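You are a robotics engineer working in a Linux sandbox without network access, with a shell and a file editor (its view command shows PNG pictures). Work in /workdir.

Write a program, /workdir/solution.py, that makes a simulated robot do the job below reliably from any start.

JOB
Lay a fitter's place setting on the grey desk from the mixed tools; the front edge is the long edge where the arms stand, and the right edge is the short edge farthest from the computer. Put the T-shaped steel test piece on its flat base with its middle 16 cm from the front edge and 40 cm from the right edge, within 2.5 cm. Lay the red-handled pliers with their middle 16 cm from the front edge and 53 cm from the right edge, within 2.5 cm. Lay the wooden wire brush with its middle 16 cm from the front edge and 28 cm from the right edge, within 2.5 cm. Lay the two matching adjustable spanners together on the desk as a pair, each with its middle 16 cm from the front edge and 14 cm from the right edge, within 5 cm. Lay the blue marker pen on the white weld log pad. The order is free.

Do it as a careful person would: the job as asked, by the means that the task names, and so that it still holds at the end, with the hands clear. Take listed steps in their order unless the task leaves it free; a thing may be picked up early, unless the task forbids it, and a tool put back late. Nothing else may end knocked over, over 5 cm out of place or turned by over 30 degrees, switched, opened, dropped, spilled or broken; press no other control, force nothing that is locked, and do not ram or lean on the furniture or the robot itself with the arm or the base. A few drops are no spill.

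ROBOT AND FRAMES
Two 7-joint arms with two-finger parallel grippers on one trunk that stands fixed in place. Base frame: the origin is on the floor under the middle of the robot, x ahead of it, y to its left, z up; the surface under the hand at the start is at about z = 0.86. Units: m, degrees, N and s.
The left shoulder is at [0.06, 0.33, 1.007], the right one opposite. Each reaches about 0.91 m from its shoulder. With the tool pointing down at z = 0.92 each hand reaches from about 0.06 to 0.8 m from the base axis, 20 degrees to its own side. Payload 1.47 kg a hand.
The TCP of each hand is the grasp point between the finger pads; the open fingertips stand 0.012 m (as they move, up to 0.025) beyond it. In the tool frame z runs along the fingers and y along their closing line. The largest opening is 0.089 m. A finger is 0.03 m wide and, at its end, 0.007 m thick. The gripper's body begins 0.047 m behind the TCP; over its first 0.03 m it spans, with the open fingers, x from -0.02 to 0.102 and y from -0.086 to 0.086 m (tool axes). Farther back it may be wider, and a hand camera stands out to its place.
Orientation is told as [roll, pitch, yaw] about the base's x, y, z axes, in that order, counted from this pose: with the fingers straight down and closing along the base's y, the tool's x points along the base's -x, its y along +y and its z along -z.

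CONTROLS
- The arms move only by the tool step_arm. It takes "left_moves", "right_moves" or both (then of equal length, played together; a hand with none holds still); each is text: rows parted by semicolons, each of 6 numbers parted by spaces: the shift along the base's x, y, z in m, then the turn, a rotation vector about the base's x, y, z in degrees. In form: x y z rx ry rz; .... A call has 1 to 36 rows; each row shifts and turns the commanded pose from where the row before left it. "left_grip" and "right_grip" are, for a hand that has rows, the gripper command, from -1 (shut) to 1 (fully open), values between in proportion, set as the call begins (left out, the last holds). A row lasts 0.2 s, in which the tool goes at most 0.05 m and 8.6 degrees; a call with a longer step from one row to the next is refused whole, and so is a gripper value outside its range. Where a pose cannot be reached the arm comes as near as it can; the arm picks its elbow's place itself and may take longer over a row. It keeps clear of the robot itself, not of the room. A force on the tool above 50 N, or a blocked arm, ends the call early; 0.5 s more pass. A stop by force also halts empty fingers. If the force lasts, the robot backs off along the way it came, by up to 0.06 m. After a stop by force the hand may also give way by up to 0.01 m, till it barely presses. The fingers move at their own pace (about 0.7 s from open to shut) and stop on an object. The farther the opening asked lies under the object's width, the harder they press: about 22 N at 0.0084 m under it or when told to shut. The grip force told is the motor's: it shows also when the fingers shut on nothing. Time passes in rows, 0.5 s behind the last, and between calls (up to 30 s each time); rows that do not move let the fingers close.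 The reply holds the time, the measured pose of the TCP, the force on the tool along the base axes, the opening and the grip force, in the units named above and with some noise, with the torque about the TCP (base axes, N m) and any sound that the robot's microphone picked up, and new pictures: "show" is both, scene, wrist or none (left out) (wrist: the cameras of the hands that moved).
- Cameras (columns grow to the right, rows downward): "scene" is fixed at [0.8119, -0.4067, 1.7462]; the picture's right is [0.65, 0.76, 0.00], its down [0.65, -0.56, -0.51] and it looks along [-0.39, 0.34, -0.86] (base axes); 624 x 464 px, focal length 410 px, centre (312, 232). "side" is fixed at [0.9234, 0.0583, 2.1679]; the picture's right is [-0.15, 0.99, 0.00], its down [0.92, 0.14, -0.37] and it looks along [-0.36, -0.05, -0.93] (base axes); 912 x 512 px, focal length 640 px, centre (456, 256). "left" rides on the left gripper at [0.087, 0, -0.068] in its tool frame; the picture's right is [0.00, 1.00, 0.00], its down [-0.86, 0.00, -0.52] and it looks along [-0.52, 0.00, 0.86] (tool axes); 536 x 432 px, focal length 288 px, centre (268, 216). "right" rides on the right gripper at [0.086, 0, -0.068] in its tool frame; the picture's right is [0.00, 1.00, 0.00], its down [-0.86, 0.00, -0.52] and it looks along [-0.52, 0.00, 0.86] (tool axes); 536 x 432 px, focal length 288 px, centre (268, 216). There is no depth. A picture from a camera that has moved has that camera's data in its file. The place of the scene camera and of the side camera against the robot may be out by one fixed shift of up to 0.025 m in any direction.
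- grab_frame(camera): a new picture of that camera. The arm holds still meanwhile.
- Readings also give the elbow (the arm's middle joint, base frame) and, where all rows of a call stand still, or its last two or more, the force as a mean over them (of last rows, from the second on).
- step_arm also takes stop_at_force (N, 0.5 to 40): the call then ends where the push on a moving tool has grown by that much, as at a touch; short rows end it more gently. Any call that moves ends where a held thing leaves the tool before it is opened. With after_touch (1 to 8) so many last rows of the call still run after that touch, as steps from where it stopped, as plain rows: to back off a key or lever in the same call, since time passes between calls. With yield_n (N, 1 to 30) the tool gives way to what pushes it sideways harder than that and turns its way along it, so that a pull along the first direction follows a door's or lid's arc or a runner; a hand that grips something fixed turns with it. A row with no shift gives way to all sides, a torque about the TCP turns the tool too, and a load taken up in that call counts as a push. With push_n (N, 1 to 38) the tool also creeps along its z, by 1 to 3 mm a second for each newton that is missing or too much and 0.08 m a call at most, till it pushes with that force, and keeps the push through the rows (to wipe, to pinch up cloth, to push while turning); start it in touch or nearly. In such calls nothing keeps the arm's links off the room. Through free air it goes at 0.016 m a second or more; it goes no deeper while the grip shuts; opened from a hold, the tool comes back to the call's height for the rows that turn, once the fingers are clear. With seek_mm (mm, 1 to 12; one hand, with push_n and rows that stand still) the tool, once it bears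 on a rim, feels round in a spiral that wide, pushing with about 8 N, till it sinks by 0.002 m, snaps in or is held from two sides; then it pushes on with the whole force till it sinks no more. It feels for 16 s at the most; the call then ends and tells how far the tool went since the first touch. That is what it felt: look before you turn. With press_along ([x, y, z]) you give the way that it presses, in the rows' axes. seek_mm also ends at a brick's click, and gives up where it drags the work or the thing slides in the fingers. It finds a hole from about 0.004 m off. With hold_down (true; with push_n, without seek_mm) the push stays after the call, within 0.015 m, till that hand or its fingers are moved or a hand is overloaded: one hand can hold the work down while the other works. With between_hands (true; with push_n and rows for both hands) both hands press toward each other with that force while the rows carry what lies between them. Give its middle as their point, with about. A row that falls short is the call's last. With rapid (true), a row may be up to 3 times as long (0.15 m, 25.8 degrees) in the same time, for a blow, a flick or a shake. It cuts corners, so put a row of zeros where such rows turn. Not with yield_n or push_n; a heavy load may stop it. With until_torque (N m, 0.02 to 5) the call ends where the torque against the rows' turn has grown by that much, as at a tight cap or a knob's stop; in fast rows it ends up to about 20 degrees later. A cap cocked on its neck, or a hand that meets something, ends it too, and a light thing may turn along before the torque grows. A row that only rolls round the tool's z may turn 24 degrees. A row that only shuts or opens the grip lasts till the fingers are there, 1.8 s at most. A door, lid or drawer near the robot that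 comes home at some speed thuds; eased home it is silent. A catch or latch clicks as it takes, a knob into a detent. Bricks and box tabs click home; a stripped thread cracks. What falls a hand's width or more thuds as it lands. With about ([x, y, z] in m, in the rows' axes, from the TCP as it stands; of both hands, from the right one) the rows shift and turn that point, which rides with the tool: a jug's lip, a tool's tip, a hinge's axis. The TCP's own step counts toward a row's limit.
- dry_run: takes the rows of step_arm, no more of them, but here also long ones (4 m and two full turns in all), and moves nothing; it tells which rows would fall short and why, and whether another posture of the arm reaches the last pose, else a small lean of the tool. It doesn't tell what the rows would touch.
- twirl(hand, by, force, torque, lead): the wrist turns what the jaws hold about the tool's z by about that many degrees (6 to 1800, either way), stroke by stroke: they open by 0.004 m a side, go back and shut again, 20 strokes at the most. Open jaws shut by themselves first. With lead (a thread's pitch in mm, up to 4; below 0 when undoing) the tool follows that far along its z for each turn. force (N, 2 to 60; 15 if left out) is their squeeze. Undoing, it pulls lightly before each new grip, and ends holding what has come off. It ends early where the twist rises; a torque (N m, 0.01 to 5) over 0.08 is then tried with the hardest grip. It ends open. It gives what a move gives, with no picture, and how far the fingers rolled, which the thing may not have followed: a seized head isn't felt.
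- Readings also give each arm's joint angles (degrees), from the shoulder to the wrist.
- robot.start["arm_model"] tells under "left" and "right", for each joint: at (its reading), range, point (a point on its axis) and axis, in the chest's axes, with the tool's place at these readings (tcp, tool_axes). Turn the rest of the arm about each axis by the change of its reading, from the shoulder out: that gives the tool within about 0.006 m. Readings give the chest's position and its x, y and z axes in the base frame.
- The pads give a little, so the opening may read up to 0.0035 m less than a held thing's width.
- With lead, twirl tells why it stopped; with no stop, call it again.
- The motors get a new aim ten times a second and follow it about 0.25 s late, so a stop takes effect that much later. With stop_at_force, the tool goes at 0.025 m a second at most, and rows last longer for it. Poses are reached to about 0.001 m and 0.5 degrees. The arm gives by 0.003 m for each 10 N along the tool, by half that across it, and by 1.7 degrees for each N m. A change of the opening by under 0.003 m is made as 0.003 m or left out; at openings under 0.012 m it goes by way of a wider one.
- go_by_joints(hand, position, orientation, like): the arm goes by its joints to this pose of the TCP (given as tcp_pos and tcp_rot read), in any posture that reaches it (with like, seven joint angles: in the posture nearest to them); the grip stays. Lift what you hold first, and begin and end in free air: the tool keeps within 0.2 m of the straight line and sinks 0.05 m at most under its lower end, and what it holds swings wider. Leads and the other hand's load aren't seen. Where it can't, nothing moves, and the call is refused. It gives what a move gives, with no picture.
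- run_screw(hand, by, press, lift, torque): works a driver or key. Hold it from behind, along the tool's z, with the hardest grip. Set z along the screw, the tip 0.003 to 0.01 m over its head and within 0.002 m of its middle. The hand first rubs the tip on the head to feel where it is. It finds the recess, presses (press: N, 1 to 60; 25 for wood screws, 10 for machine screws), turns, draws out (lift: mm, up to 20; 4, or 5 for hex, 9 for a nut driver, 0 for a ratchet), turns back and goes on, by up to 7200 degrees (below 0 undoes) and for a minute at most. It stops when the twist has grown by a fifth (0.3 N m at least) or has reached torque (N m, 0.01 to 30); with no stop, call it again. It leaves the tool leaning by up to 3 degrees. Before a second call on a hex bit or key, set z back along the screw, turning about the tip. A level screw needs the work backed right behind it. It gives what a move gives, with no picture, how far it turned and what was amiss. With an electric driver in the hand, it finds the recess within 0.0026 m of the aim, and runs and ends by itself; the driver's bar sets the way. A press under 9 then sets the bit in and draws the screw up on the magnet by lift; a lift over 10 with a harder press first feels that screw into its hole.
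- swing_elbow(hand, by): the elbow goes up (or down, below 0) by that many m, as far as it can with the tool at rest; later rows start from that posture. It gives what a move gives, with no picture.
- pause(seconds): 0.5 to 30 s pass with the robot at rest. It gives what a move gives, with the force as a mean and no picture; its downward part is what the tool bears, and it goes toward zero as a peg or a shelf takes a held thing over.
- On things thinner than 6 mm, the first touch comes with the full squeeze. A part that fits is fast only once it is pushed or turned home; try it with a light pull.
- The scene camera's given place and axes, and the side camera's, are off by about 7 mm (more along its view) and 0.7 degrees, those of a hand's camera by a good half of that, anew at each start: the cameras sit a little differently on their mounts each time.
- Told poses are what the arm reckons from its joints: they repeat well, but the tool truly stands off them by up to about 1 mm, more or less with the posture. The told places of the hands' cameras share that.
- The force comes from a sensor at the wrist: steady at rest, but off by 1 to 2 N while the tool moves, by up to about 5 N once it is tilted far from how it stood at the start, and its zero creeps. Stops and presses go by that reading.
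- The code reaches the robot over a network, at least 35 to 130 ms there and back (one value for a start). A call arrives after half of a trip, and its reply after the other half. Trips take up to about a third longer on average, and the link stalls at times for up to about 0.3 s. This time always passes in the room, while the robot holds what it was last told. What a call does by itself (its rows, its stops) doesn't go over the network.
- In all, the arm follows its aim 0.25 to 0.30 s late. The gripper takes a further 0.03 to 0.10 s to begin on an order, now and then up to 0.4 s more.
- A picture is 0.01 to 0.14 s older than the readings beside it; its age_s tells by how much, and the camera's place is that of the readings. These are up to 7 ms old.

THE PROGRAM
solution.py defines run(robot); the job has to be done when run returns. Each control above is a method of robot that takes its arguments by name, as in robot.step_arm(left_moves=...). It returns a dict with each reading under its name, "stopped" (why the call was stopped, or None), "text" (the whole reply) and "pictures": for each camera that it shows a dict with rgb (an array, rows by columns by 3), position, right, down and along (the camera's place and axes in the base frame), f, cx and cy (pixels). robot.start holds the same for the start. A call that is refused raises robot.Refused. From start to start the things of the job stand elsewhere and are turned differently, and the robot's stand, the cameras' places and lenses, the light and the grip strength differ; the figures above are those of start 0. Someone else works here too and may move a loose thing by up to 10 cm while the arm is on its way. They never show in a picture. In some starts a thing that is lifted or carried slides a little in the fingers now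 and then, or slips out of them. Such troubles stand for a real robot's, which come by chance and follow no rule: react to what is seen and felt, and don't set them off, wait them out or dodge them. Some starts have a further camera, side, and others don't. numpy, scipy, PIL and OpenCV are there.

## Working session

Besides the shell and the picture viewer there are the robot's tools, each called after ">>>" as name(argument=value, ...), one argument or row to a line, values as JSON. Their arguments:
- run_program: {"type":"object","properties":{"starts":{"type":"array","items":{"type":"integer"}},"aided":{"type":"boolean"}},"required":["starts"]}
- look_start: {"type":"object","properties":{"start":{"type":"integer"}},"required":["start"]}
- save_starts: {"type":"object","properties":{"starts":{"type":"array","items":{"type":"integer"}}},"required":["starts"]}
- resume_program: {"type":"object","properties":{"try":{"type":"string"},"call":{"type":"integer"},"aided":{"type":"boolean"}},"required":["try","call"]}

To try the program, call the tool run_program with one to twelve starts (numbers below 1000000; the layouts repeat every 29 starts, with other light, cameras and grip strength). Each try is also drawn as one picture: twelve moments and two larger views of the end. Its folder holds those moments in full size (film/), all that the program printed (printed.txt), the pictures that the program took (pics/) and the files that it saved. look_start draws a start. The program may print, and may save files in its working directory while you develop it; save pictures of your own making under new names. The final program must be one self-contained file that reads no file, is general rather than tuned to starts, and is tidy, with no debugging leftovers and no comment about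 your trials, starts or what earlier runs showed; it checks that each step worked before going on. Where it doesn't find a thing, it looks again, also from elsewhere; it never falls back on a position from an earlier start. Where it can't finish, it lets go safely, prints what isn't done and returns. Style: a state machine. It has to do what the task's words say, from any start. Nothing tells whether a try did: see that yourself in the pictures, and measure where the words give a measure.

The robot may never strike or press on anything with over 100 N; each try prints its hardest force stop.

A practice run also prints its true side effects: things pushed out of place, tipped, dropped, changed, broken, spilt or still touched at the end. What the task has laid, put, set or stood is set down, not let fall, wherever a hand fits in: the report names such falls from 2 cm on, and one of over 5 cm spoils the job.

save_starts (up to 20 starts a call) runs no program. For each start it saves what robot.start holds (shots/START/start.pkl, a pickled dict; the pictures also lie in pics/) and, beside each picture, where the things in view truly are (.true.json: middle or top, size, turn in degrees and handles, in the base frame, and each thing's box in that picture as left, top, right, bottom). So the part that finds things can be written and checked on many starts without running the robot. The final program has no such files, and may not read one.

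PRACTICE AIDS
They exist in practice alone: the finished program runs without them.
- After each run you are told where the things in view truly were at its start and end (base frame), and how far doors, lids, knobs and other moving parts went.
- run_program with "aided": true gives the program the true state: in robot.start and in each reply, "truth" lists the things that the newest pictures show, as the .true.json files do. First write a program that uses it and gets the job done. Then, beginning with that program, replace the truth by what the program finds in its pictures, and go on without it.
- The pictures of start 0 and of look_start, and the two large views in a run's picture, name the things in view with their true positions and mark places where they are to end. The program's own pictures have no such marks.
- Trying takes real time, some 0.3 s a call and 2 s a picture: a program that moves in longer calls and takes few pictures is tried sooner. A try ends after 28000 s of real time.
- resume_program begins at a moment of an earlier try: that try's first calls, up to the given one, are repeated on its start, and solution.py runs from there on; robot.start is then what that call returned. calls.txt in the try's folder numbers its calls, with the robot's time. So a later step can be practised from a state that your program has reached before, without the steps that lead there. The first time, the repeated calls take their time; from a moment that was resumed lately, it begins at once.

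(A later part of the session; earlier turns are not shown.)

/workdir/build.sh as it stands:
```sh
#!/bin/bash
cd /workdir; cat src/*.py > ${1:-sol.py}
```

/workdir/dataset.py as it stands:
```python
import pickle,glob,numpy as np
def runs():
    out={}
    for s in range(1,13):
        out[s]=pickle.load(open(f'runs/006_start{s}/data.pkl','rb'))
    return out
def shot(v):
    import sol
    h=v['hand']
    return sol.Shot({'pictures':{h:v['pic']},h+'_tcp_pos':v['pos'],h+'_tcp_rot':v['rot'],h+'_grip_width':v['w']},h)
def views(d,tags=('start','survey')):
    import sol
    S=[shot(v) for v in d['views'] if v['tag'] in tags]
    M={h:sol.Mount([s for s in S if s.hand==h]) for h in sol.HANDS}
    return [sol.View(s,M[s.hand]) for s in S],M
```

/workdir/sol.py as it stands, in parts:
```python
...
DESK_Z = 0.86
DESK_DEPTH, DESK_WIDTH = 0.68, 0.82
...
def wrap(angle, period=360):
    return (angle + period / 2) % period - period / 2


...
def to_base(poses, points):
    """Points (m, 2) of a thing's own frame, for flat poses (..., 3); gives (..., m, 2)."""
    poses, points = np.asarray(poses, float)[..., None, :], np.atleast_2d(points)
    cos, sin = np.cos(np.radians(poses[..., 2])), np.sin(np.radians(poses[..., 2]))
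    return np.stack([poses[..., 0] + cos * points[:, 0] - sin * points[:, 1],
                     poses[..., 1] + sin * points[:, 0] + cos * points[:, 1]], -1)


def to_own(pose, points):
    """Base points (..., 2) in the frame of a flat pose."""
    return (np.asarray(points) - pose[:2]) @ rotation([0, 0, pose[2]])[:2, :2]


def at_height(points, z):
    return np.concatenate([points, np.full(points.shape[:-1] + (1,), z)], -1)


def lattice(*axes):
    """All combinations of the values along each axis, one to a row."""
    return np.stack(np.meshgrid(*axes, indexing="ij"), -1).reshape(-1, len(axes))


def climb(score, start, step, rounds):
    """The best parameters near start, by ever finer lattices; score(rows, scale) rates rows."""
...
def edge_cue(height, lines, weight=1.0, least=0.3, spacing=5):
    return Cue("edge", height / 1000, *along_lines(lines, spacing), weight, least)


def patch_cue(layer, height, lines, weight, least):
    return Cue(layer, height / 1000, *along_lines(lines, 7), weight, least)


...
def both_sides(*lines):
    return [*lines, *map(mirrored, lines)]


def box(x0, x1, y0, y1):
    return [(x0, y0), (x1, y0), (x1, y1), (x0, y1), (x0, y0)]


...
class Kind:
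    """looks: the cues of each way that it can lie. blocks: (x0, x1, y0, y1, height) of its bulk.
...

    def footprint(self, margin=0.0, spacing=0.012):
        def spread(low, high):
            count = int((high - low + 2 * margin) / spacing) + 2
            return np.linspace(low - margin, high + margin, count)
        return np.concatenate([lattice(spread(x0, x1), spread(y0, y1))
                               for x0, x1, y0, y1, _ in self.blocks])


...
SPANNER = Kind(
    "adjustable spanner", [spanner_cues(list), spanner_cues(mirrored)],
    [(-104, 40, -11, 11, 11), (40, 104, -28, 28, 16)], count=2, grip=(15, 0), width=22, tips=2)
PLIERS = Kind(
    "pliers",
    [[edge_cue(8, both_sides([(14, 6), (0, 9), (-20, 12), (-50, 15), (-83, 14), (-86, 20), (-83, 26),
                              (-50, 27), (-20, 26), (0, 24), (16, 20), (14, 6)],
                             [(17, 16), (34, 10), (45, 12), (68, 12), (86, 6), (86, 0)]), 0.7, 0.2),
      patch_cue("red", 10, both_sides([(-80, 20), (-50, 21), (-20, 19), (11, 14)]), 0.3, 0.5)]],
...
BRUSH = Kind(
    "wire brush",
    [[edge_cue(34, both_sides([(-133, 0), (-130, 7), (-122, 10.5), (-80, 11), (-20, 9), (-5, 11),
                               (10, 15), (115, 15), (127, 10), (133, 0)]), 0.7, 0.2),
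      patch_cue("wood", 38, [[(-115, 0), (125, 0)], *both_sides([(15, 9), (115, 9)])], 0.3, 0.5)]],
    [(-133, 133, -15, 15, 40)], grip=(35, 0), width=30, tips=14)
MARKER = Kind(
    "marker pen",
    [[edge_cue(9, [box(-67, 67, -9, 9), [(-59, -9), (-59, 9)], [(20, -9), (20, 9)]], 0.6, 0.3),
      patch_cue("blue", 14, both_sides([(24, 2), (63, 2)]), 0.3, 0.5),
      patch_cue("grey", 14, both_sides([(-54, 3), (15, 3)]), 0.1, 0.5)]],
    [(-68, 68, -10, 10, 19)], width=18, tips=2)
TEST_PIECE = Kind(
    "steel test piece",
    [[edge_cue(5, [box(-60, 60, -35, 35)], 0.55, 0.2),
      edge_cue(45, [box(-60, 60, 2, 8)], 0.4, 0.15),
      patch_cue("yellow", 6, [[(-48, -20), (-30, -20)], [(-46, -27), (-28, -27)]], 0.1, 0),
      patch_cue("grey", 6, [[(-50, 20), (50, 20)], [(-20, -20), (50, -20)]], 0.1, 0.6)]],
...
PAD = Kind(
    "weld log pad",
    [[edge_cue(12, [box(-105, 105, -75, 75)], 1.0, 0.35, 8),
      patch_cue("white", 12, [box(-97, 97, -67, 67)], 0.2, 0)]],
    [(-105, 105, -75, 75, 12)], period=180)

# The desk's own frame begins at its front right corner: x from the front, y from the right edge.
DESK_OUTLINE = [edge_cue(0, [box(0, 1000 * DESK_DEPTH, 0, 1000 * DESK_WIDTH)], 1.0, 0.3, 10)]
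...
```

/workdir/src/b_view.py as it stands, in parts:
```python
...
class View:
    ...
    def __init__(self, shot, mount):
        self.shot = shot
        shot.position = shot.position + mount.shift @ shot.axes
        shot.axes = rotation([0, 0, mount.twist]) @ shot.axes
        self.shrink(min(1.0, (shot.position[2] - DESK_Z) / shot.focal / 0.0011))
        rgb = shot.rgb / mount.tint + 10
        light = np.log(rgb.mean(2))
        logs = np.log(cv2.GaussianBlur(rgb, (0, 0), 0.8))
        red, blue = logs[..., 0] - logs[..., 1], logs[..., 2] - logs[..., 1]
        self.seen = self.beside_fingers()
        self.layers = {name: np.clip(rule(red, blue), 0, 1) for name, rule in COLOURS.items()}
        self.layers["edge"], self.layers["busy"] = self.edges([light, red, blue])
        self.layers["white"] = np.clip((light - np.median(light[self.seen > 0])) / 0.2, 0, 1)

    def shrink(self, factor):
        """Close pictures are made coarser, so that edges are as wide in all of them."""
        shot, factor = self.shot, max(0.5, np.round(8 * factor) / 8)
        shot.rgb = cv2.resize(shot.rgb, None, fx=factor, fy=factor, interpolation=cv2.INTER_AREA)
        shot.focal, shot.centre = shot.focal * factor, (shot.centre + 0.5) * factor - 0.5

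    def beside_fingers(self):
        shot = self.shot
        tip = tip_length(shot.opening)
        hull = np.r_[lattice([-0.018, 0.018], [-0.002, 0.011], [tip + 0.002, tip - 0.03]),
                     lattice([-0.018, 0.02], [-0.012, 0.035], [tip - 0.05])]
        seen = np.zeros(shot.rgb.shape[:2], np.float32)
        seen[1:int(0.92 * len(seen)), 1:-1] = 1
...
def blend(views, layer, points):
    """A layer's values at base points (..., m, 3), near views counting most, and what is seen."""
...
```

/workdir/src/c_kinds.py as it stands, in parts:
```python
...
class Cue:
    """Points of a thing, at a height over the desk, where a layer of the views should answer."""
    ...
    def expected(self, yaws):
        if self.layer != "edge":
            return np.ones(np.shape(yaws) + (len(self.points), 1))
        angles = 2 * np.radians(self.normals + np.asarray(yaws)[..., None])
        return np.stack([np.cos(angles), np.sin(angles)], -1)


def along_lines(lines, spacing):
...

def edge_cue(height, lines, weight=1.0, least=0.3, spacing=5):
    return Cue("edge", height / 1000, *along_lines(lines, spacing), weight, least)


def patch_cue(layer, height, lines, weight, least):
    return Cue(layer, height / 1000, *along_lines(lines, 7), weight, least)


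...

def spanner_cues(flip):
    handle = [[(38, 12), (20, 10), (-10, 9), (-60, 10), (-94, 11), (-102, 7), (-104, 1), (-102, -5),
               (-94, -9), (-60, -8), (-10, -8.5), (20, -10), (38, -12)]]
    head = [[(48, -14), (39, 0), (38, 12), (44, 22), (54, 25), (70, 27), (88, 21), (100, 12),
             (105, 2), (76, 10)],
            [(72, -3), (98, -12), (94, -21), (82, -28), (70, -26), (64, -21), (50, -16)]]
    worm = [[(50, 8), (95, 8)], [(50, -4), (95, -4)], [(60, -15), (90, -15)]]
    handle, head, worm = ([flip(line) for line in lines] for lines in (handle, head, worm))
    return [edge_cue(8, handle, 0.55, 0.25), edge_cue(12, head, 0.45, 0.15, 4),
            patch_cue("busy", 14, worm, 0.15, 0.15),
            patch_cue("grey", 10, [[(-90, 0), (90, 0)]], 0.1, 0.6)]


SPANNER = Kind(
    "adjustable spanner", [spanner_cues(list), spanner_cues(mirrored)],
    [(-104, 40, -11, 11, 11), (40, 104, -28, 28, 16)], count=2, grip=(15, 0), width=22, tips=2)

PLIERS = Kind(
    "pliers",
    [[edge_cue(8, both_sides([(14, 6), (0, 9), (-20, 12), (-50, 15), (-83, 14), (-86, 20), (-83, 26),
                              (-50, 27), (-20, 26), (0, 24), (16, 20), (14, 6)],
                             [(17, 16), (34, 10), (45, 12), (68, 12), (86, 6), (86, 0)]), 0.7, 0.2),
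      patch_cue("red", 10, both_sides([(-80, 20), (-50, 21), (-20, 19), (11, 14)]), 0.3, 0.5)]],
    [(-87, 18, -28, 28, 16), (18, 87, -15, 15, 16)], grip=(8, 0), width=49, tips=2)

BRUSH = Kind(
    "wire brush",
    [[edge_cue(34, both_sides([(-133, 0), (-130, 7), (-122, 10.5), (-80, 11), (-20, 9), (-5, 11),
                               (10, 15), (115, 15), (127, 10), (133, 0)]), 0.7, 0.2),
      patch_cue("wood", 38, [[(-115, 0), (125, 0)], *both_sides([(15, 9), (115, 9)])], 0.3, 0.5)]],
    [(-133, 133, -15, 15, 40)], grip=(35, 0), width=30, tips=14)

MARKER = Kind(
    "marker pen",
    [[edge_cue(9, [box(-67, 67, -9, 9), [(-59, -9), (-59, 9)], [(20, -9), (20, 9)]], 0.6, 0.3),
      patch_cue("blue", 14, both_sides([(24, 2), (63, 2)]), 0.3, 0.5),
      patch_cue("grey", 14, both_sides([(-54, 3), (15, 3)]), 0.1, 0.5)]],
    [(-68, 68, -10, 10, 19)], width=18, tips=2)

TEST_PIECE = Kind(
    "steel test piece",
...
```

```bash
cd /workdir; grep -ho '"name": "hex key"[^}]*' shots/*/pics/*.true.json | head -2
sed -i 's/^DESK_DEPTH, DESK_WIDTH = .*/DESK_DEPTH, DESK_WIDTH = 0.68, 0.825/' src/a_base.py
python3 - <<'E'
p='/workdir/src/c_kinds.py'; s=open(p).read()
s=s[:s.index("# The desk's own frame")]
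s+='''PLAIN_SPANNER = Kind(
    "plain spanner",
    [[edge_cue(5, both_sides([(-87, 0), (-84, 7), (-77, 10), (-70, 8), (-66, 6), (30, 6), (60, 8),
                              (66, 13), (75, 15), (85, 11)], [(85, 7), (71, 6), (69, 0)]), 1.0, 0.4),
      patch_cue("grey", 5, [[(-60, 0), (60, 0)]], 0.1, 0.6)]],
    [(-87, 60, -9, 9, 9), (60, 87, -15, 15, 9)])

HEX_KEY = Kind(
    "hex key",
    [[edge_cue(3, [[(-47, -17), (43, -17), (47, -13), (47, 17)],
                   [(-47, -13), (41, -13), (43, -11), (43, 17)]], 1.0, 0.45, 4),
      patch_cue("dark", 3, [[(-44, -15), (45, -15), (45, 14)]], 0.2, 0.4)]],
    [(-47, 47, -18, -12, 5), (41, 47, -18, 17, 5)])

TOOLS = (PLIERS, BRUSH, MARKER, TEST_PIECE, SPANNER)
NEEDED = (PAD, *TOOLS)
KINDS = (*NEEDED, PLAIN_SPANNER, HEX_KEY)
PAD_HEIGHT = 0.012

# The desk's own frame begins at its front right corner: x from the front, y from the right edge.
DESK_OUTLINE = [edge_cue(0, [box(1, 1000 * DESK_DEPTH - 1, 2, 1000 * DESK_WIDTH - 1)], spacing=10)]
'''
s=s.replace('''    def footprint(self''','''    @property
    def height(self):
        return self.blocks[:, 4].max()

    def footprint(self''')
open(p,'w').write(s)

p='/workdir/src/b_view.py'; s=open(p).read()
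s=s.replace('''        self.layers["white"] = np.clip((light - np.median(light[self.seen > 0])) / 0.2, 0, 1)
''','''        self.layers["white"] = np.clip((light - np.median(light[self.seen > 0])) / 0.2, 0, 1)
        self.layers["dark"] = np.clip((cv2.GaussianBlur(light, (0, 0), 6) - light) / 0.2, 0, 1)

    def keep_to(self, desk):
        """Blank the edges of the desk itself and of all that lies beyond it."""
        shot = self.shot
        rows, columns = np.indices(self.seen.shape)
        offset = (np.stack([columns, rows], -1) - shot.centre) / shot.focal
        rays = at_height(offset, 1.0) @ shot.axes
        length = (shot.position[2] - DESK_Z) / np.maximum(-rays[..., 2:], 1e-3)
        inside = over_desk(desk, shot.position[:2] + length * rays[..., :2], 0.008)
        self.layers["edge"] *= inside[..., None]
        self.layers["busy"] *= inside
''')
open(p,'w').write(s)

p='/workdir/src/a_base.py'; s=open(p).read()
s=s.replace('''def at_height(''','''def over_desk(desk, points, margin):
    own = to_own(desk, points)
    return np.all((own > margin) & (own < np.array([DESK_DEPTH, DESK_WIDTH]) - margin), -1)


def at_height(''')
open(p,'w').write(s)
E
cat > src/d_find.py <<'E'


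# ---------------------------------------------------------------------------------------------
# Finding things in the views

@dataclass(eq=False)
class Thing:
    """A thing as seen; floor is the height over the desk of what it lies on."""
    kind: Kind
    pose: np.ndarray
    floor: float = 0.0
    score: float = 0.0

    def height_at(self, points, margin=0.0):
        own, height = to_own(self.pose, points), 0.0
        for x0, x1, y0, y1, top in self.kind.blocks:
            inside = ((np.abs(own[..., 0] - (x0 + x1) / 2) <= (x1 - x0) / 2 + margin)
                      & (np.abs(own[..., 1] - (y0 + y1) / 2) <= (y1 - y0) / 2 + margin))
            height = np.maximum(height, inside * (self.floor + top))
        return height

    def share_on(self, other, margin=0.0):
        """Which share of this thing's footprint lies within the other's."""
        return np.mean(other.height_at(to_base(self.pose, self.kind.footprint()), margin) > 0)


def cue_answers(views, cues, poses, floor=0.0):
    """How well each cue answers at each pose, and which share of it is seen."""
    answers, shares = [], []
    for cue in cues:
        points = at_height(to_base(poses, cue.points), DESK_Z + floor + cue.height)
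        values, seen = blend(views, cue.layer, points)
        total = (values * cue.expected(poses[:, 2])).sum((1, 2))
        answers.append(total / np.maximum(seen.sum(1), 0.5 * len(cue.points)))
        shares.append(seen.mean(1))
    return np.array(answers), np.array(shares)


def share_seen(views, thing):
    return cue_answers(views, thing.kind.looks[0][:1], thing.pose[None], thing.floor)[1].item()


def refine(views, cues, pose, floor=0.0, step=(0.002, 0.002, 1.5)):
    """The best pose near the given one and its score, which is 0 unless every cue bears it out."""
    views = [view for view in views if cue_answers([view], cues[:1], pose[None], floor)[1] > 0]
    if not views:
        return pose, 0.0
    weights = np.array([cue.weight for cue in cues])
    pose = climb(lambda poses, _: weights @ cue_answers(views, cues, poses, floor)[0],
                 pose, step, 4)
    answers = cue_answers(views, cues, pose[None], floor)[0][:, 0]
    return pose, (weights @ answers) * all(a >= cue.least for a, cue in zip(answers, cues))


def propose(views, cues, low, high, yaws, count, floor=0.0, cell=0.004):
    """Likely poses with their origin between low and high, from top views of the layers."""
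    turned = [to_base(np.c_[0 * yaws, 0 * yaws, yaws], cue.points) for cue in cues]
    corners = np.concatenate([points.reshape(-1, 2) for points in turned])
    first, size = corners.min(0), np.round(np.ptp(corners, axis=0) / cell).astype(int) + 1
    shape = np.ceil((high - low) / cell).astype(int) + 1
    halves = np.moveaxis(np.indices(2 * (shape + size - 1)), 0, -1) * cell / 2 + low + first
    scores = np.zeros((len(yaws), *shape), np.float32)
    for cue, points in zip(cues, turned):
        top_view = blend(views, cue.layer, at_height(halves, DESK_Z + floor + cue.height))[0]
        top_view = np.atleast_3d(cv2.GaussianBlur(top_view.astype(np.float32), (0, 0), 0.8))
        top_view = np.ascontiguousarray(top_view[::2, ::2])
        indices = np.round((points - first) / cell).astype(int)
        for score, index, expected in zip(scores, indices, cue.expected(yaws)):
            pattern = np.zeros((*size, top_view.shape[2]), np.float32)
            np.add.at(pattern, tuple(index.T), expected * cue.weight / len(index))
            score += cv2.matchTemplate(top_view, pattern, cv2.TM_CCORR)
    poses = []
    for _ in range(count):
        turn, row, column = np.unravel_index(np.argmax(scores), scores.shape)
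        poses.append(np.r_[low + cell * np.array([row, column]), yaws[turn]])
        alike = np.abs(wrap(yaws - yaws[turn])) < 25
        scores[alike, max(0, row - 15):row + 16, max(0, column - 15):column + 16] = -1
    return poses


def best_fit(views, kind, pose, floor):
    """The thing of this kind that lies at about this pose, or None."""
    pose, score = max((refine(views, cues, pose, floor) for cues in kind.looks),
                      key=lambda fit: fit[1])
    return Thing(kind, pose, floor, score) if score > 0 else None


def find(views, kind, middle, half_size, known, desk):
    """The things of a kind within half_size of a point, best first, that no known thing explains."""
    pads = [thing for thing in known if thing.kind is PAD]
    areas = [(np.asarray(middle), np.asarray(half_size), 0.0)]
    if kind is MARKER:
        areas += [(pad.pose[:2], 0.11, PAD_HEIGHT) for pad in pads
                  if np.all(np.abs(pad.pose[:2] - middle) < np.add(half_size, 0.11))]
    yaws, fits = np.arange(0.0, kind.period, 5), []
    for centre, half, floor in areas:
        for pose in propose(views, kind.looks[0], centre - half, centre + half, yaws,
                            2 + 3 * kind.count, floor):
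            on_pad = any(pad.height_at(pose[:2]) > 0 for pad in pads)
            if over_desk(desk, pose[:2], 0.0) and not (floor and not on_pad):
                fits.append(best_fit(views, kind, pose, PAD_HEIGHT * on_pad))
    found = []
    for fit in sorted(filter(None, fits), key=lambda fit: -fit.score):
        others = [thing for thing in known + found if not (thing.kind is PAD and kind.coloured)]
        if all(fit.share_on(other) < 0.35 and other.share_on(fit) < 0.35 for other in others):
            found.append(fit)
    return found


def find_all(views, desk):
    middle = to_base(desk, [DESK_DEPTH / 2, DESK_WIDTH / 2])[0]
    half_size = np.abs(to_base(desk, lattice([0, DESK_DEPTH], [0, DESK_WIDTH])) - middle).max(0)
    things = []
    for kind in KINDS:
        things += find(views, kind, middle, half_size, things, desk)[:kind.count]
    return things


def find_desk(views):
    """The flat pose of the desk's front right corner, or None."""
    rough = propose(views, DESK_OUTLINE, np.array([0.05, -0.7]), np.array([0.5, -0.15]),
                    np.arange(-12.0, 12.5, 1.0), 3)
    fits = [refine(views, DESK_OUTLINE, pose, step=(0.002, 0.002, 0.3)) for pose in rough]
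    pose, score = max(fits, key=lambda fit: fit[1])
    return pose if score > 0 else None
E
python3 - <<'E'
p='/workdir/src/c_kinds.py'; s=open(p).read()
s=s.replace('''    def footprint(self''','''    @property
    def coloured(self):
        return any(cue.layer in ("red", "wood", "blue") for cue in self.looks[0])

    def footprint(self''')
open(p,'w').write(s)
E
./build.sh; cat > t_find.py <<'E'
from dataset import *
import sol,cv2,time,sys
np.set_printoptions(precision=2,suppress=True,linewidth=200)
D=runs()
rows={k.name:[] for k in sol.KINDS}; false={k.name:[] for k in sol.KINDS}
for s,d in D.items():
    V,M=views(d); t=time.time()
    desk=sol.find_desk(V); tt=[t for t in d['things'] if 'desk' in t['name']][0]['top']
    for v in V: v.keep_to(desk)
    known=[]
    for k in sol.KINDS:
        F=sol.find(V,k,desk[:2]+[.34,.41],[.34,.41],known,desk); known+=F[:k.count]
        T=[np.r_[t['centre'][:2],t['yaw']]+([0,0.008,0] if k is sol.PLIERS else 0) for t in d['things'] if t['name']==k.name.replace('plain ','')]
        if len(F)<k.count: print('MISSED',s,k.name)
        for i,f in enumerate(F):
            a=sol.cue_answers(V,k.looks[0],f.pose[None],f.floor)[0][:,0]
            if i<k.count:
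                e=min([np.r_[(f.pose[:2]-q[:2])*1000,sol.wrap(f.pose[2]-q[2],k.period)] for q in T] or [np.zeros(3)],key=lambda x:abs(x).max())
                if abs(e).max()>8: print('WRONG',s,k.name,e)
                rows[k.name].append(np.r_[e,f.score,a])
            else: false[k.name].append(np.r_[s,f.pose,f.score,a])
    print(s,'desk err',np.r_[(desk[:2]-np.array(tt[:2])+[0.34,0.30])*1000,desk[2]],round(time.time()-t,1),known[-1].pose)
for k in rows:
    R=np.array(rows[k]); print(k,'err max',abs(R[:,:3]).max(0),'score min',R[:,3:].min(0),'mean',R[:,3:].mean(0))
    for f in sorted(false[k],key=lambda f:-f[4])[:3]: print('    false',f)
E
python3 t_find.py
```

```text
"name": "hex key", "centre": [0.78, 0.06, 0.862], "size": [0.095, 0.036, 0.005], "yaw": 0.0, "tilt": 0, "foot_top_z": [0.86, 0.865], "handles": [[0.77, 0.045, 0.862]], "box": [265, 359, 287, 395]
"name": "hex key", "centre": [0.78, 0.06, 0.862], "size": [0.095, 0.036, 0.005], "yaw": 0.0, "tilt": 0, "foot_top_z": [0.86, 0.865], "handles": [[0.77, 0.045, 0.862]]
1 desk err [-4.25  3.   -0.37] 5.0 [0.78 0.11 0.  ]
WRONG 2 weld log pad [-3.25 -8.25 -0.25]
2 desk err [ 1.5 -4.   0.3] 5.3 [0.78 0.16 0.19]
3 desk err [-1.75  6.75 -0.11] 5.4 [0.83 0.11 0.  ]
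WRONG 4 plain spanner [-42.75 318.5  174.25]
4 desk err [-0.75 -1.25  0.11] 5.2 [0.88 0.16 0.56]
5 desk err [ 2.5  -0.25 -0.07] 5.3 [ 0.78  0.16 -0.19]
6 desk err [-0.75  3.   -0.11] 5.3 [0.78 0.11 0.19]
MISSED 7 plain spanner
7 desk err [-1.25 -2.5   0.04] 5.1 [0.83 0.11 0.75]
8 desk err [2.75 2.   0.07] 5.5 [0.83 0.06 0.  ]
9 desk err [-0.5   0.25 -0.07] 5.7 [0.78 0.06 0.  ]
MISSED 10 plain spanner
10 desk err [2.5  0.   0.11] 5.6 [0.78 0.16 0.  ]
11 desk err [-1.    1.25 -0.04] 5.6 [0.83 0.06 0.  ]
12 desk err [-2.    2.5  -0.15] 5.8 [0.83 0.11 0.56]
weld log pad err max [3.25 8.25 0.5 ] score min [0.62 0.42 0.94] mean [0.93 0.73 0.99]
    false [10.    0.77  0.22 -0.19  0.43  0.38  0.25]
pliers err max [4.   1.75 1.88] score min [0.57 0.38 0.99] mean [0.79 0.7  1.  ]
wire brush err max [5.25 4.5  1.31] score min [0.64 0.49 0.84] mean [0.86 0.82 0.96]
marker pen err max [4.5  3.75 2.62] score min [0.68 0.5  0.93 1.  ] mean [0.76 0.61 0.98 1.  ]
steel test piece err max [2.25 2.25 0.94] score min [0.52 0.32 0.42 0.3  1.  ] mean [0.64 0.45 0.6  0.54 1.  ]
    false [ 11.     0.81  -0.25 177.25   0.47   0.24   0.6    0.     1.  ]
    false [ 3.    0.71 -0.23 -0.56  0.47  0.39  0.4   0.    1.  ]
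    false [  7.     0.7   -0.37 180.31   0.47   0.2    0.65   0.     1.  ]
adjustable spanner err max [3.5  5.5  2.88] score min [0.62 0.45 0.26 0.66 1.  ] mean [0.7  0.59 0.36 0.71 1.  ]
    false [  9.     0.6   -0.37 177.38   0.48   0.43   0.11   0.13   1.  ]
plain spanner err max [ 42.75 318.5  174.25] score min [0.52 0.42 1.  ] mean [0.64 0.54 1.  ]
    false [ 4.    0.78 -0.1   0.56  0.62  0.52  1.  ]
    false [ 9.    0.62 -0.37 -2.06  0.61  0.51  1.  ]
    false [  8.     0.73   0.15 150.56   0.6    0.5    1.  ]
hex key err max [4.   3.   0.75] score min [0.75 0.64 0.54] mean [0.93 0.76 0.82]
    false [  5.     0.3    0.37 342.     0.76   0.59   0.83]
    false [ 1.    0.25  0.32 71.31  0.69  0.53  0.8 ]
    false [  4.     0.64   0.27 263.69   0.65   0.49   0.81]
```

```bash
cd /workdir; ls src; python3 - <<'E'
p='/workdir/src/b_view.py'; s=open(p).read()
s=s.replace('''        """Blank the edges of the desk itself and of all that lies beyond it."""''','''        """Add a layer without the desk's own edges and those beyond it, for the grey things."""''')
s=s.replace('''        self.layers["edge"] *= inside[..., None]
''','''        self.layers["inner edge"] = self.layers["edge"] * inside[..., None]
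''')
open(p,'w').write(s)
p='/workdir/src/c_kinds.py'; s=open(p).read()
s=s.replace('''if self.layer != "edge":''','''if not self.layer.endswith("edge"):''')
s=s.replace('''def edge_cue(height, lines, weight=1.0, least=0.3, spacing=5):
    return Cue("edge", height / 1000, *along_lines(lines, spacing), weight, least)


def patch_cue(layer, height, lines, weight, least):
    return Cue(layer, height / 1000, *along_lines(lines, 7), weight, least)
''','''def cue(layer, height, lines, weight, least, spacing=5):
    return Cue(layer, height / 1000, *along_lines(lines, spacing), weight, least)
''')
i=s.index('def spanner_cues'); j=s.index('TOOLS =')
s=s[:i]+'''def spanner_cues(flip):
    handle = [[(38, 12), (20, 10), (-10, 9), (-60, 10), (-94, 11), (-102, 7), (-104, 1), (-102, -5),
               (-94, -9), (-60, -8), (-10, -8.5), (20, -10), (38, -12)]]
    head = [[(48, -14), (39, 0), (38, 12), (44, 22), (54, 25), (70, 27), (88, 21), (100, 12),
             (105, 2), (76, 10)],
            [(72, -3), (98, -12), (94, -21), (82, -28), (70, -26), (64, -21), (50, -16)]]
    jaws = [[(50, 8), (95, 8)], [(50, -4), (95, -4)], [(60, -15), (90, -15)]]
    handle, head, jaws = ([flip(line) for line in lines] for lines in (handle, head, jaws))
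    return [cue("inner edge", 8, handle, 0.55, 0.22), cue("inner edge", 12, head, 0.45, 0.15, 4),
            cue("busy", 14, jaws, 0.15, 0.3, 7), cue("grey", 10, [[(-90, 0), (90, 0)]], 0.1, 0.6, 9)]


SPANNER = Kind(
    "adjustable spanner", [spanner_cues(list), spanner_cues(mirrored)],
    [(-104, 40, -11, 11, 11), (40, 104, -28, 28, 16)], count=2, grip=(15, 0), width=22, tips=2)

PLIERS = Kind(
    "pliers",
    [[cue("edge", 8, both_sides([(14, 6), (0, 9), (-20, 12), (-50, 15), (-83, 14), (-86, 20),
                                 (-83, 26), (-50, 27), (-20, 26), (0, 24), (16, 20), (14, 6)],
                                [(17, 16), (34, 10), (45, 12), (68, 12), (86, 6), (86, 0)]),
          0.7, 0.3),
      cue("red", 10, both_sides([(-80, 20), (-50, 21), (-20, 19), (11, 14)]), 0.3, 0.6, 7)]],
    [(-87, 18, -28, 28, 16), (18, 87, -15, 15, 16)], grip=(8, 0), width=49, tips=2)

BRUSH = Kind(
    "wire brush",
    [[cue("edge", 34, both_sides([(-133, 0), (-130, 7), (-122, 10.5), (-80, 11), (-20, 9), (-5, 11),
                                  (10, 15), (115, 15), (127, 10), (133, 0)]), 0.7, 0.3),
      cue("wood", 38, [[(-115, 0), (125, 0)], *both_sides([(15, 9), (115, 9)])], 0.3, 0.5, 7)]],
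    [(-133, 133, -15, 15, 40)], grip=(35, 0), width=30, tips=14)

MARKER = Kind(
    "marker pen",
    [[cue("edge", 9, [box(-67, 67, -9, 9), [(-59, -9), (-59, 9)], [(20, -9), (20, 9)]], 0.6, 0.3),
      cue("blue", 14, both_sides([(24, 2), (63, 2)]), 0.3, 0.5, 7),
      cue("grey", 14, both_sides([(-54, 3), (15, 3)]), 0.1, 0.5, 7),
      cue("inner edge", 9, [box(-67, 67, -9, 9)], 0.1, 0.15, 7)]],
    [(-68, 68, -10, 10, 19)], width=18, tips=2)

TEST_PIECE = Kind(
    "steel test piece",
    [[cue("inner edge", 5, [box(-60, 60, -35, 35)], 0.55, 0.2),
      cue("inner edge", 45, [box(-60, 60, 2, 8)], 0.4, 0.15),
      cue("yellow", 6, [[(-48, -20), (-30, -20)], [(-46, -27), (-28, -27)]], 0.15, 0),
      cue("grey", 6, [[(-50, 20), (50, 20)], [(-20, -20), (50, -20)]], 0.1, 0.6, 9)]],
    [(-60, 60, -35, 35, 7), (-60, 60, 1, 9, 45)], grip=(0, 5), width=6, tips=16)

PAD = Kind(
    "weld log pad",
    [[cue("edge", 12, [box(-105, 105, -75, 75)], 1.0, 0.6, 8),
      cue("white", 12, [box(-97, 97, -67, 67)], 0.2, 0, 12)]],
    [(-105, 105, -75, 75, 12)], period=180)

PLAIN_SPANNER = Kind(
    "plain spanner",
    [[cue("inner edge", 5, both_sides([(-66, 6), (30, 6), (60, 8)]), 0.5, 0.25),
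      cue("inner edge", 5, both_sides([(-87, 0), (-84, 7), (-77, 10), (-70, 8)],
                                      [(60, 8), (66, 13), (75, 15), (85, 11)],
                                      [(85, 7), (71, 6), (69, 0)]), 0.5, 0.2, 3),
      cue("grey", 5, [[(-60, 0), (60, 0)]], 0.1, 0.6, 9)]],
    [(-87, 60, -9, 9, 9), (60, 87, -15, 15, 9)])

HEX_KEY = Kind(
    "hex key",
    [[cue("inner edge", 3, [[(-47, -18), (43, -18), (47, -14), (47, 18)],
                            [(-47, -13), (40, -13), (42, -11), (42, 18)]], 1.0, 0.45, 4),
      cue("dark", 3, [[(-44, -15.5), (45, -15.5), (45, 14)]], 0.2, 0.4)]],
    [(-47, 47, -18, -13, 5), (42, 47, -18, 18, 5)])

'''+s[j:]
s=s.replace('[edge_cue(0, [box(1, 1000 * DESK_DEPTH - 1, 2, 1000 * DESK_WIDTH - 1)], spacing=10)]','[cue("edge", 0, [box(1, 1000 * DESK_DEPTH - 1, 2, 1000 * DESK_WIDTH - 1)], 1, 0.3, 9)]')
s=s.replace('def cue(layer','def trace(layer').replace(' cue("',' trace("').replace('[cue("','[trace("')
open(p,'w').write(s)
p='/workdir/src/d_find.py'; s=open(p).read()
s=s.replace('''        if all(fit.share_on(other) < 0.35 and other.share_on(fit) < 0.35 for other in others):''','''        if all(fit.share_on(other, 0.012) < 0.5 for other in others):''')
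open(p,'w').write(s)
E
./build.sh; python3 t_find.py | grep -v 'desk err'
```

```text
a_base.py
b_view.py
c_kinds.py
d_find.py
weld log pad err max [2.75 3.25 0.5 ] score min [1.07 0.87 0.97] mean [1.12 0.92 0.99]
pliers err max [4.   1.75 1.88] score min [0.75 0.64 0.99] mean [0.81 0.73 1.  ]
wire brush err max [5.25 4.5  1.31] score min [0.78 0.7  0.84] mean [0.89 0.86 0.96]
marker pen err max [4.5  2.75 2.62] score min [0.78 0.54 0.93 1.   0.51] mean [0.83 0.63 0.97 1.   0.64]
    false [ 1.    0.87 -0.22  8.38  0.62  0.34  1.    0.95  0.26]
    false [ 10.     0.32   0.41 217.06   0.62   0.33   1.     1.     0.28]
    false [11.    0.9  -0.28 -2.44  0.62  0.31  1.    1.    0.33]
steel test piece err max [2.25 2.75 0.94] score min [0.53 0.32 0.42 0.3  1.  ] mean [0.67 0.45 0.6  0.52 1.  ]
    false [ 11.     0.81  -0.25 177.25   0.47   0.24   0.6    0.     1.  ]
    false [ 3.    0.71 -0.23 -0.56  0.47  0.39  0.4   0.    1.  ]
    false [  6.     0.63  -0.38 180.38   0.47   0.21   0.64   0.     1.  ]
adjustable spanner err max [4.5  7.25 5.12] score min [0.62 0.45 0.26 0.57 0.98] mean [0.7  0.59 0.36 0.7  1.  ]
    false [  9.     0.6   -0.37 177.38   0.48   0.43   0.11   0.13   1.  ]
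plain spanner err max [3.5  3.75 1.31] score min [0.51 0.43 0.25 1.  ] mean [0.59 0.61 0.38 1.  ]
    false [  9.     0.61  -0.37 178.31   0.54   0.68   0.2    1.  ]
hex key err max [3.5  4.   0.56] score min [0.78 0.67 0.53] mean [0.96 0.8  0.83]
```

```bash
cd /workdir; python3 - <<'E'
p='/workdir/src/c_kinds.py'; s=open(p).read()
s=s.replace('''    [[trace("inner edge", 5, [box(-60, 60, -35, 35)], 0.55, 0.2),
''','''    [[trace("inner edge", 5, both_sides([(-60, 35), (60, 35)]), 0.3, 0.15),
      trace("inner edge", 5, [[(-60, -35), (-60, 35)], [(60, -35), (60, 35)]], 0.3, 0.2, 4),
''')
s=s.replace('''[box(-67, 67, -9, 9)], 0.1, 0.15, 7)''','''[box(-67, 67, -9, 9)], 0.1, 0.35, 7)''')
s=s.replace("TOOLS = (PLIERS, BRUSH, MARKER, TEST_PIECE, SPANNER)","TOOLS = (PLIERS, BRUSH, MARKER, SPANNER, TEST_PIECE)")
open(p,'w').write(s)
p='/workdir/src/d_find.py'; s=open(p).read()
s=s.replace('''    pose, score = max((refine(views, cues, pose, floor) for cues in kind.looks),
                      key=lambda fit: fit[1])
    return Thing(kind, pose, floor, score) if score > 0 else None''','''    fits = [Thing(kind, *refine(views, cues, pose, floor), floor) for cues in kind.looks]
    for turned_over in fits[1:]:
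        turned_over.score *= 0.9
    best = max(fits, key=lambda fit: fit.score)
    return best if best.score > 0 else None''')
s=s.replace('''    floor: float = 0.0
    score: float = 0.0
''','''    score: float = 0.0
    floor: float = 0.0
''')
s=s.replace('''    return cue_answers(views, thing.kind.looks[0][:1], thing.pose[None], thing.floor)[1].item()''','''    points = to_base(thing.pose, thing.kind.footprint())
    return blend(views, "grey", at_height(points, DESK_Z + thing.floor))[1].mean()''')
s=s.replace('''if cue_answers([view], cues[:1], pose[None], floor)[1] > 0]''','''if cue_answers([view], cues[:2], pose[None], floor)[1].any()]''')
open(p,'w').write(s)
E
./build.sh; python3 t_find.py | grep -v 'desk err'
```

```text
weld log pad err max [2.75 3.25 0.5 ] score min [1.07 0.87 0.97] mean [1.12 0.92 0.99]
pliers err max [4.   1.75 1.88] score min [0.75 0.64 0.99] mean [0.81 0.73 1.  ]
wire brush err max [5.25 4.5  1.31] score min [0.78 0.7  0.84] mean [0.89 0.86 0.96]
marker pen err max [4.5  2.75 2.62] score min [0.78 0.54 0.93 1.   0.51] mean [0.83 0.63 0.97 1.   0.64]
adjustable spanner err max [4.5  7.25 5.12] score min [0.62 0.45 0.27 0.57 0.98] mean [0.7  0.59 0.36 0.71 1.  ]
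    false [  9.     0.6   -0.37 177.56   0.43   0.43   0.1    0.12   1.  ]
steel test piece err max [2.25 2.75 0.94] score min [0.53 0.34 0.2  0.42 0.29 1.  ] mean [0.68 0.49 0.38 0.6  0.52 1.  ]
plain spanner err max [3.5  3.75 1.31] score min [0.51 0.43 0.25 1.  ] mean [0.59 0.61 0.38 1.  ]
    false [  9.     0.61  -0.37 178.31   0.54   0.68   0.2    1.  ]
hex key err max [3.5  4.   0.56] score min [0.78 0.67 0.53] mean [0.96 0.8  0.83]
```

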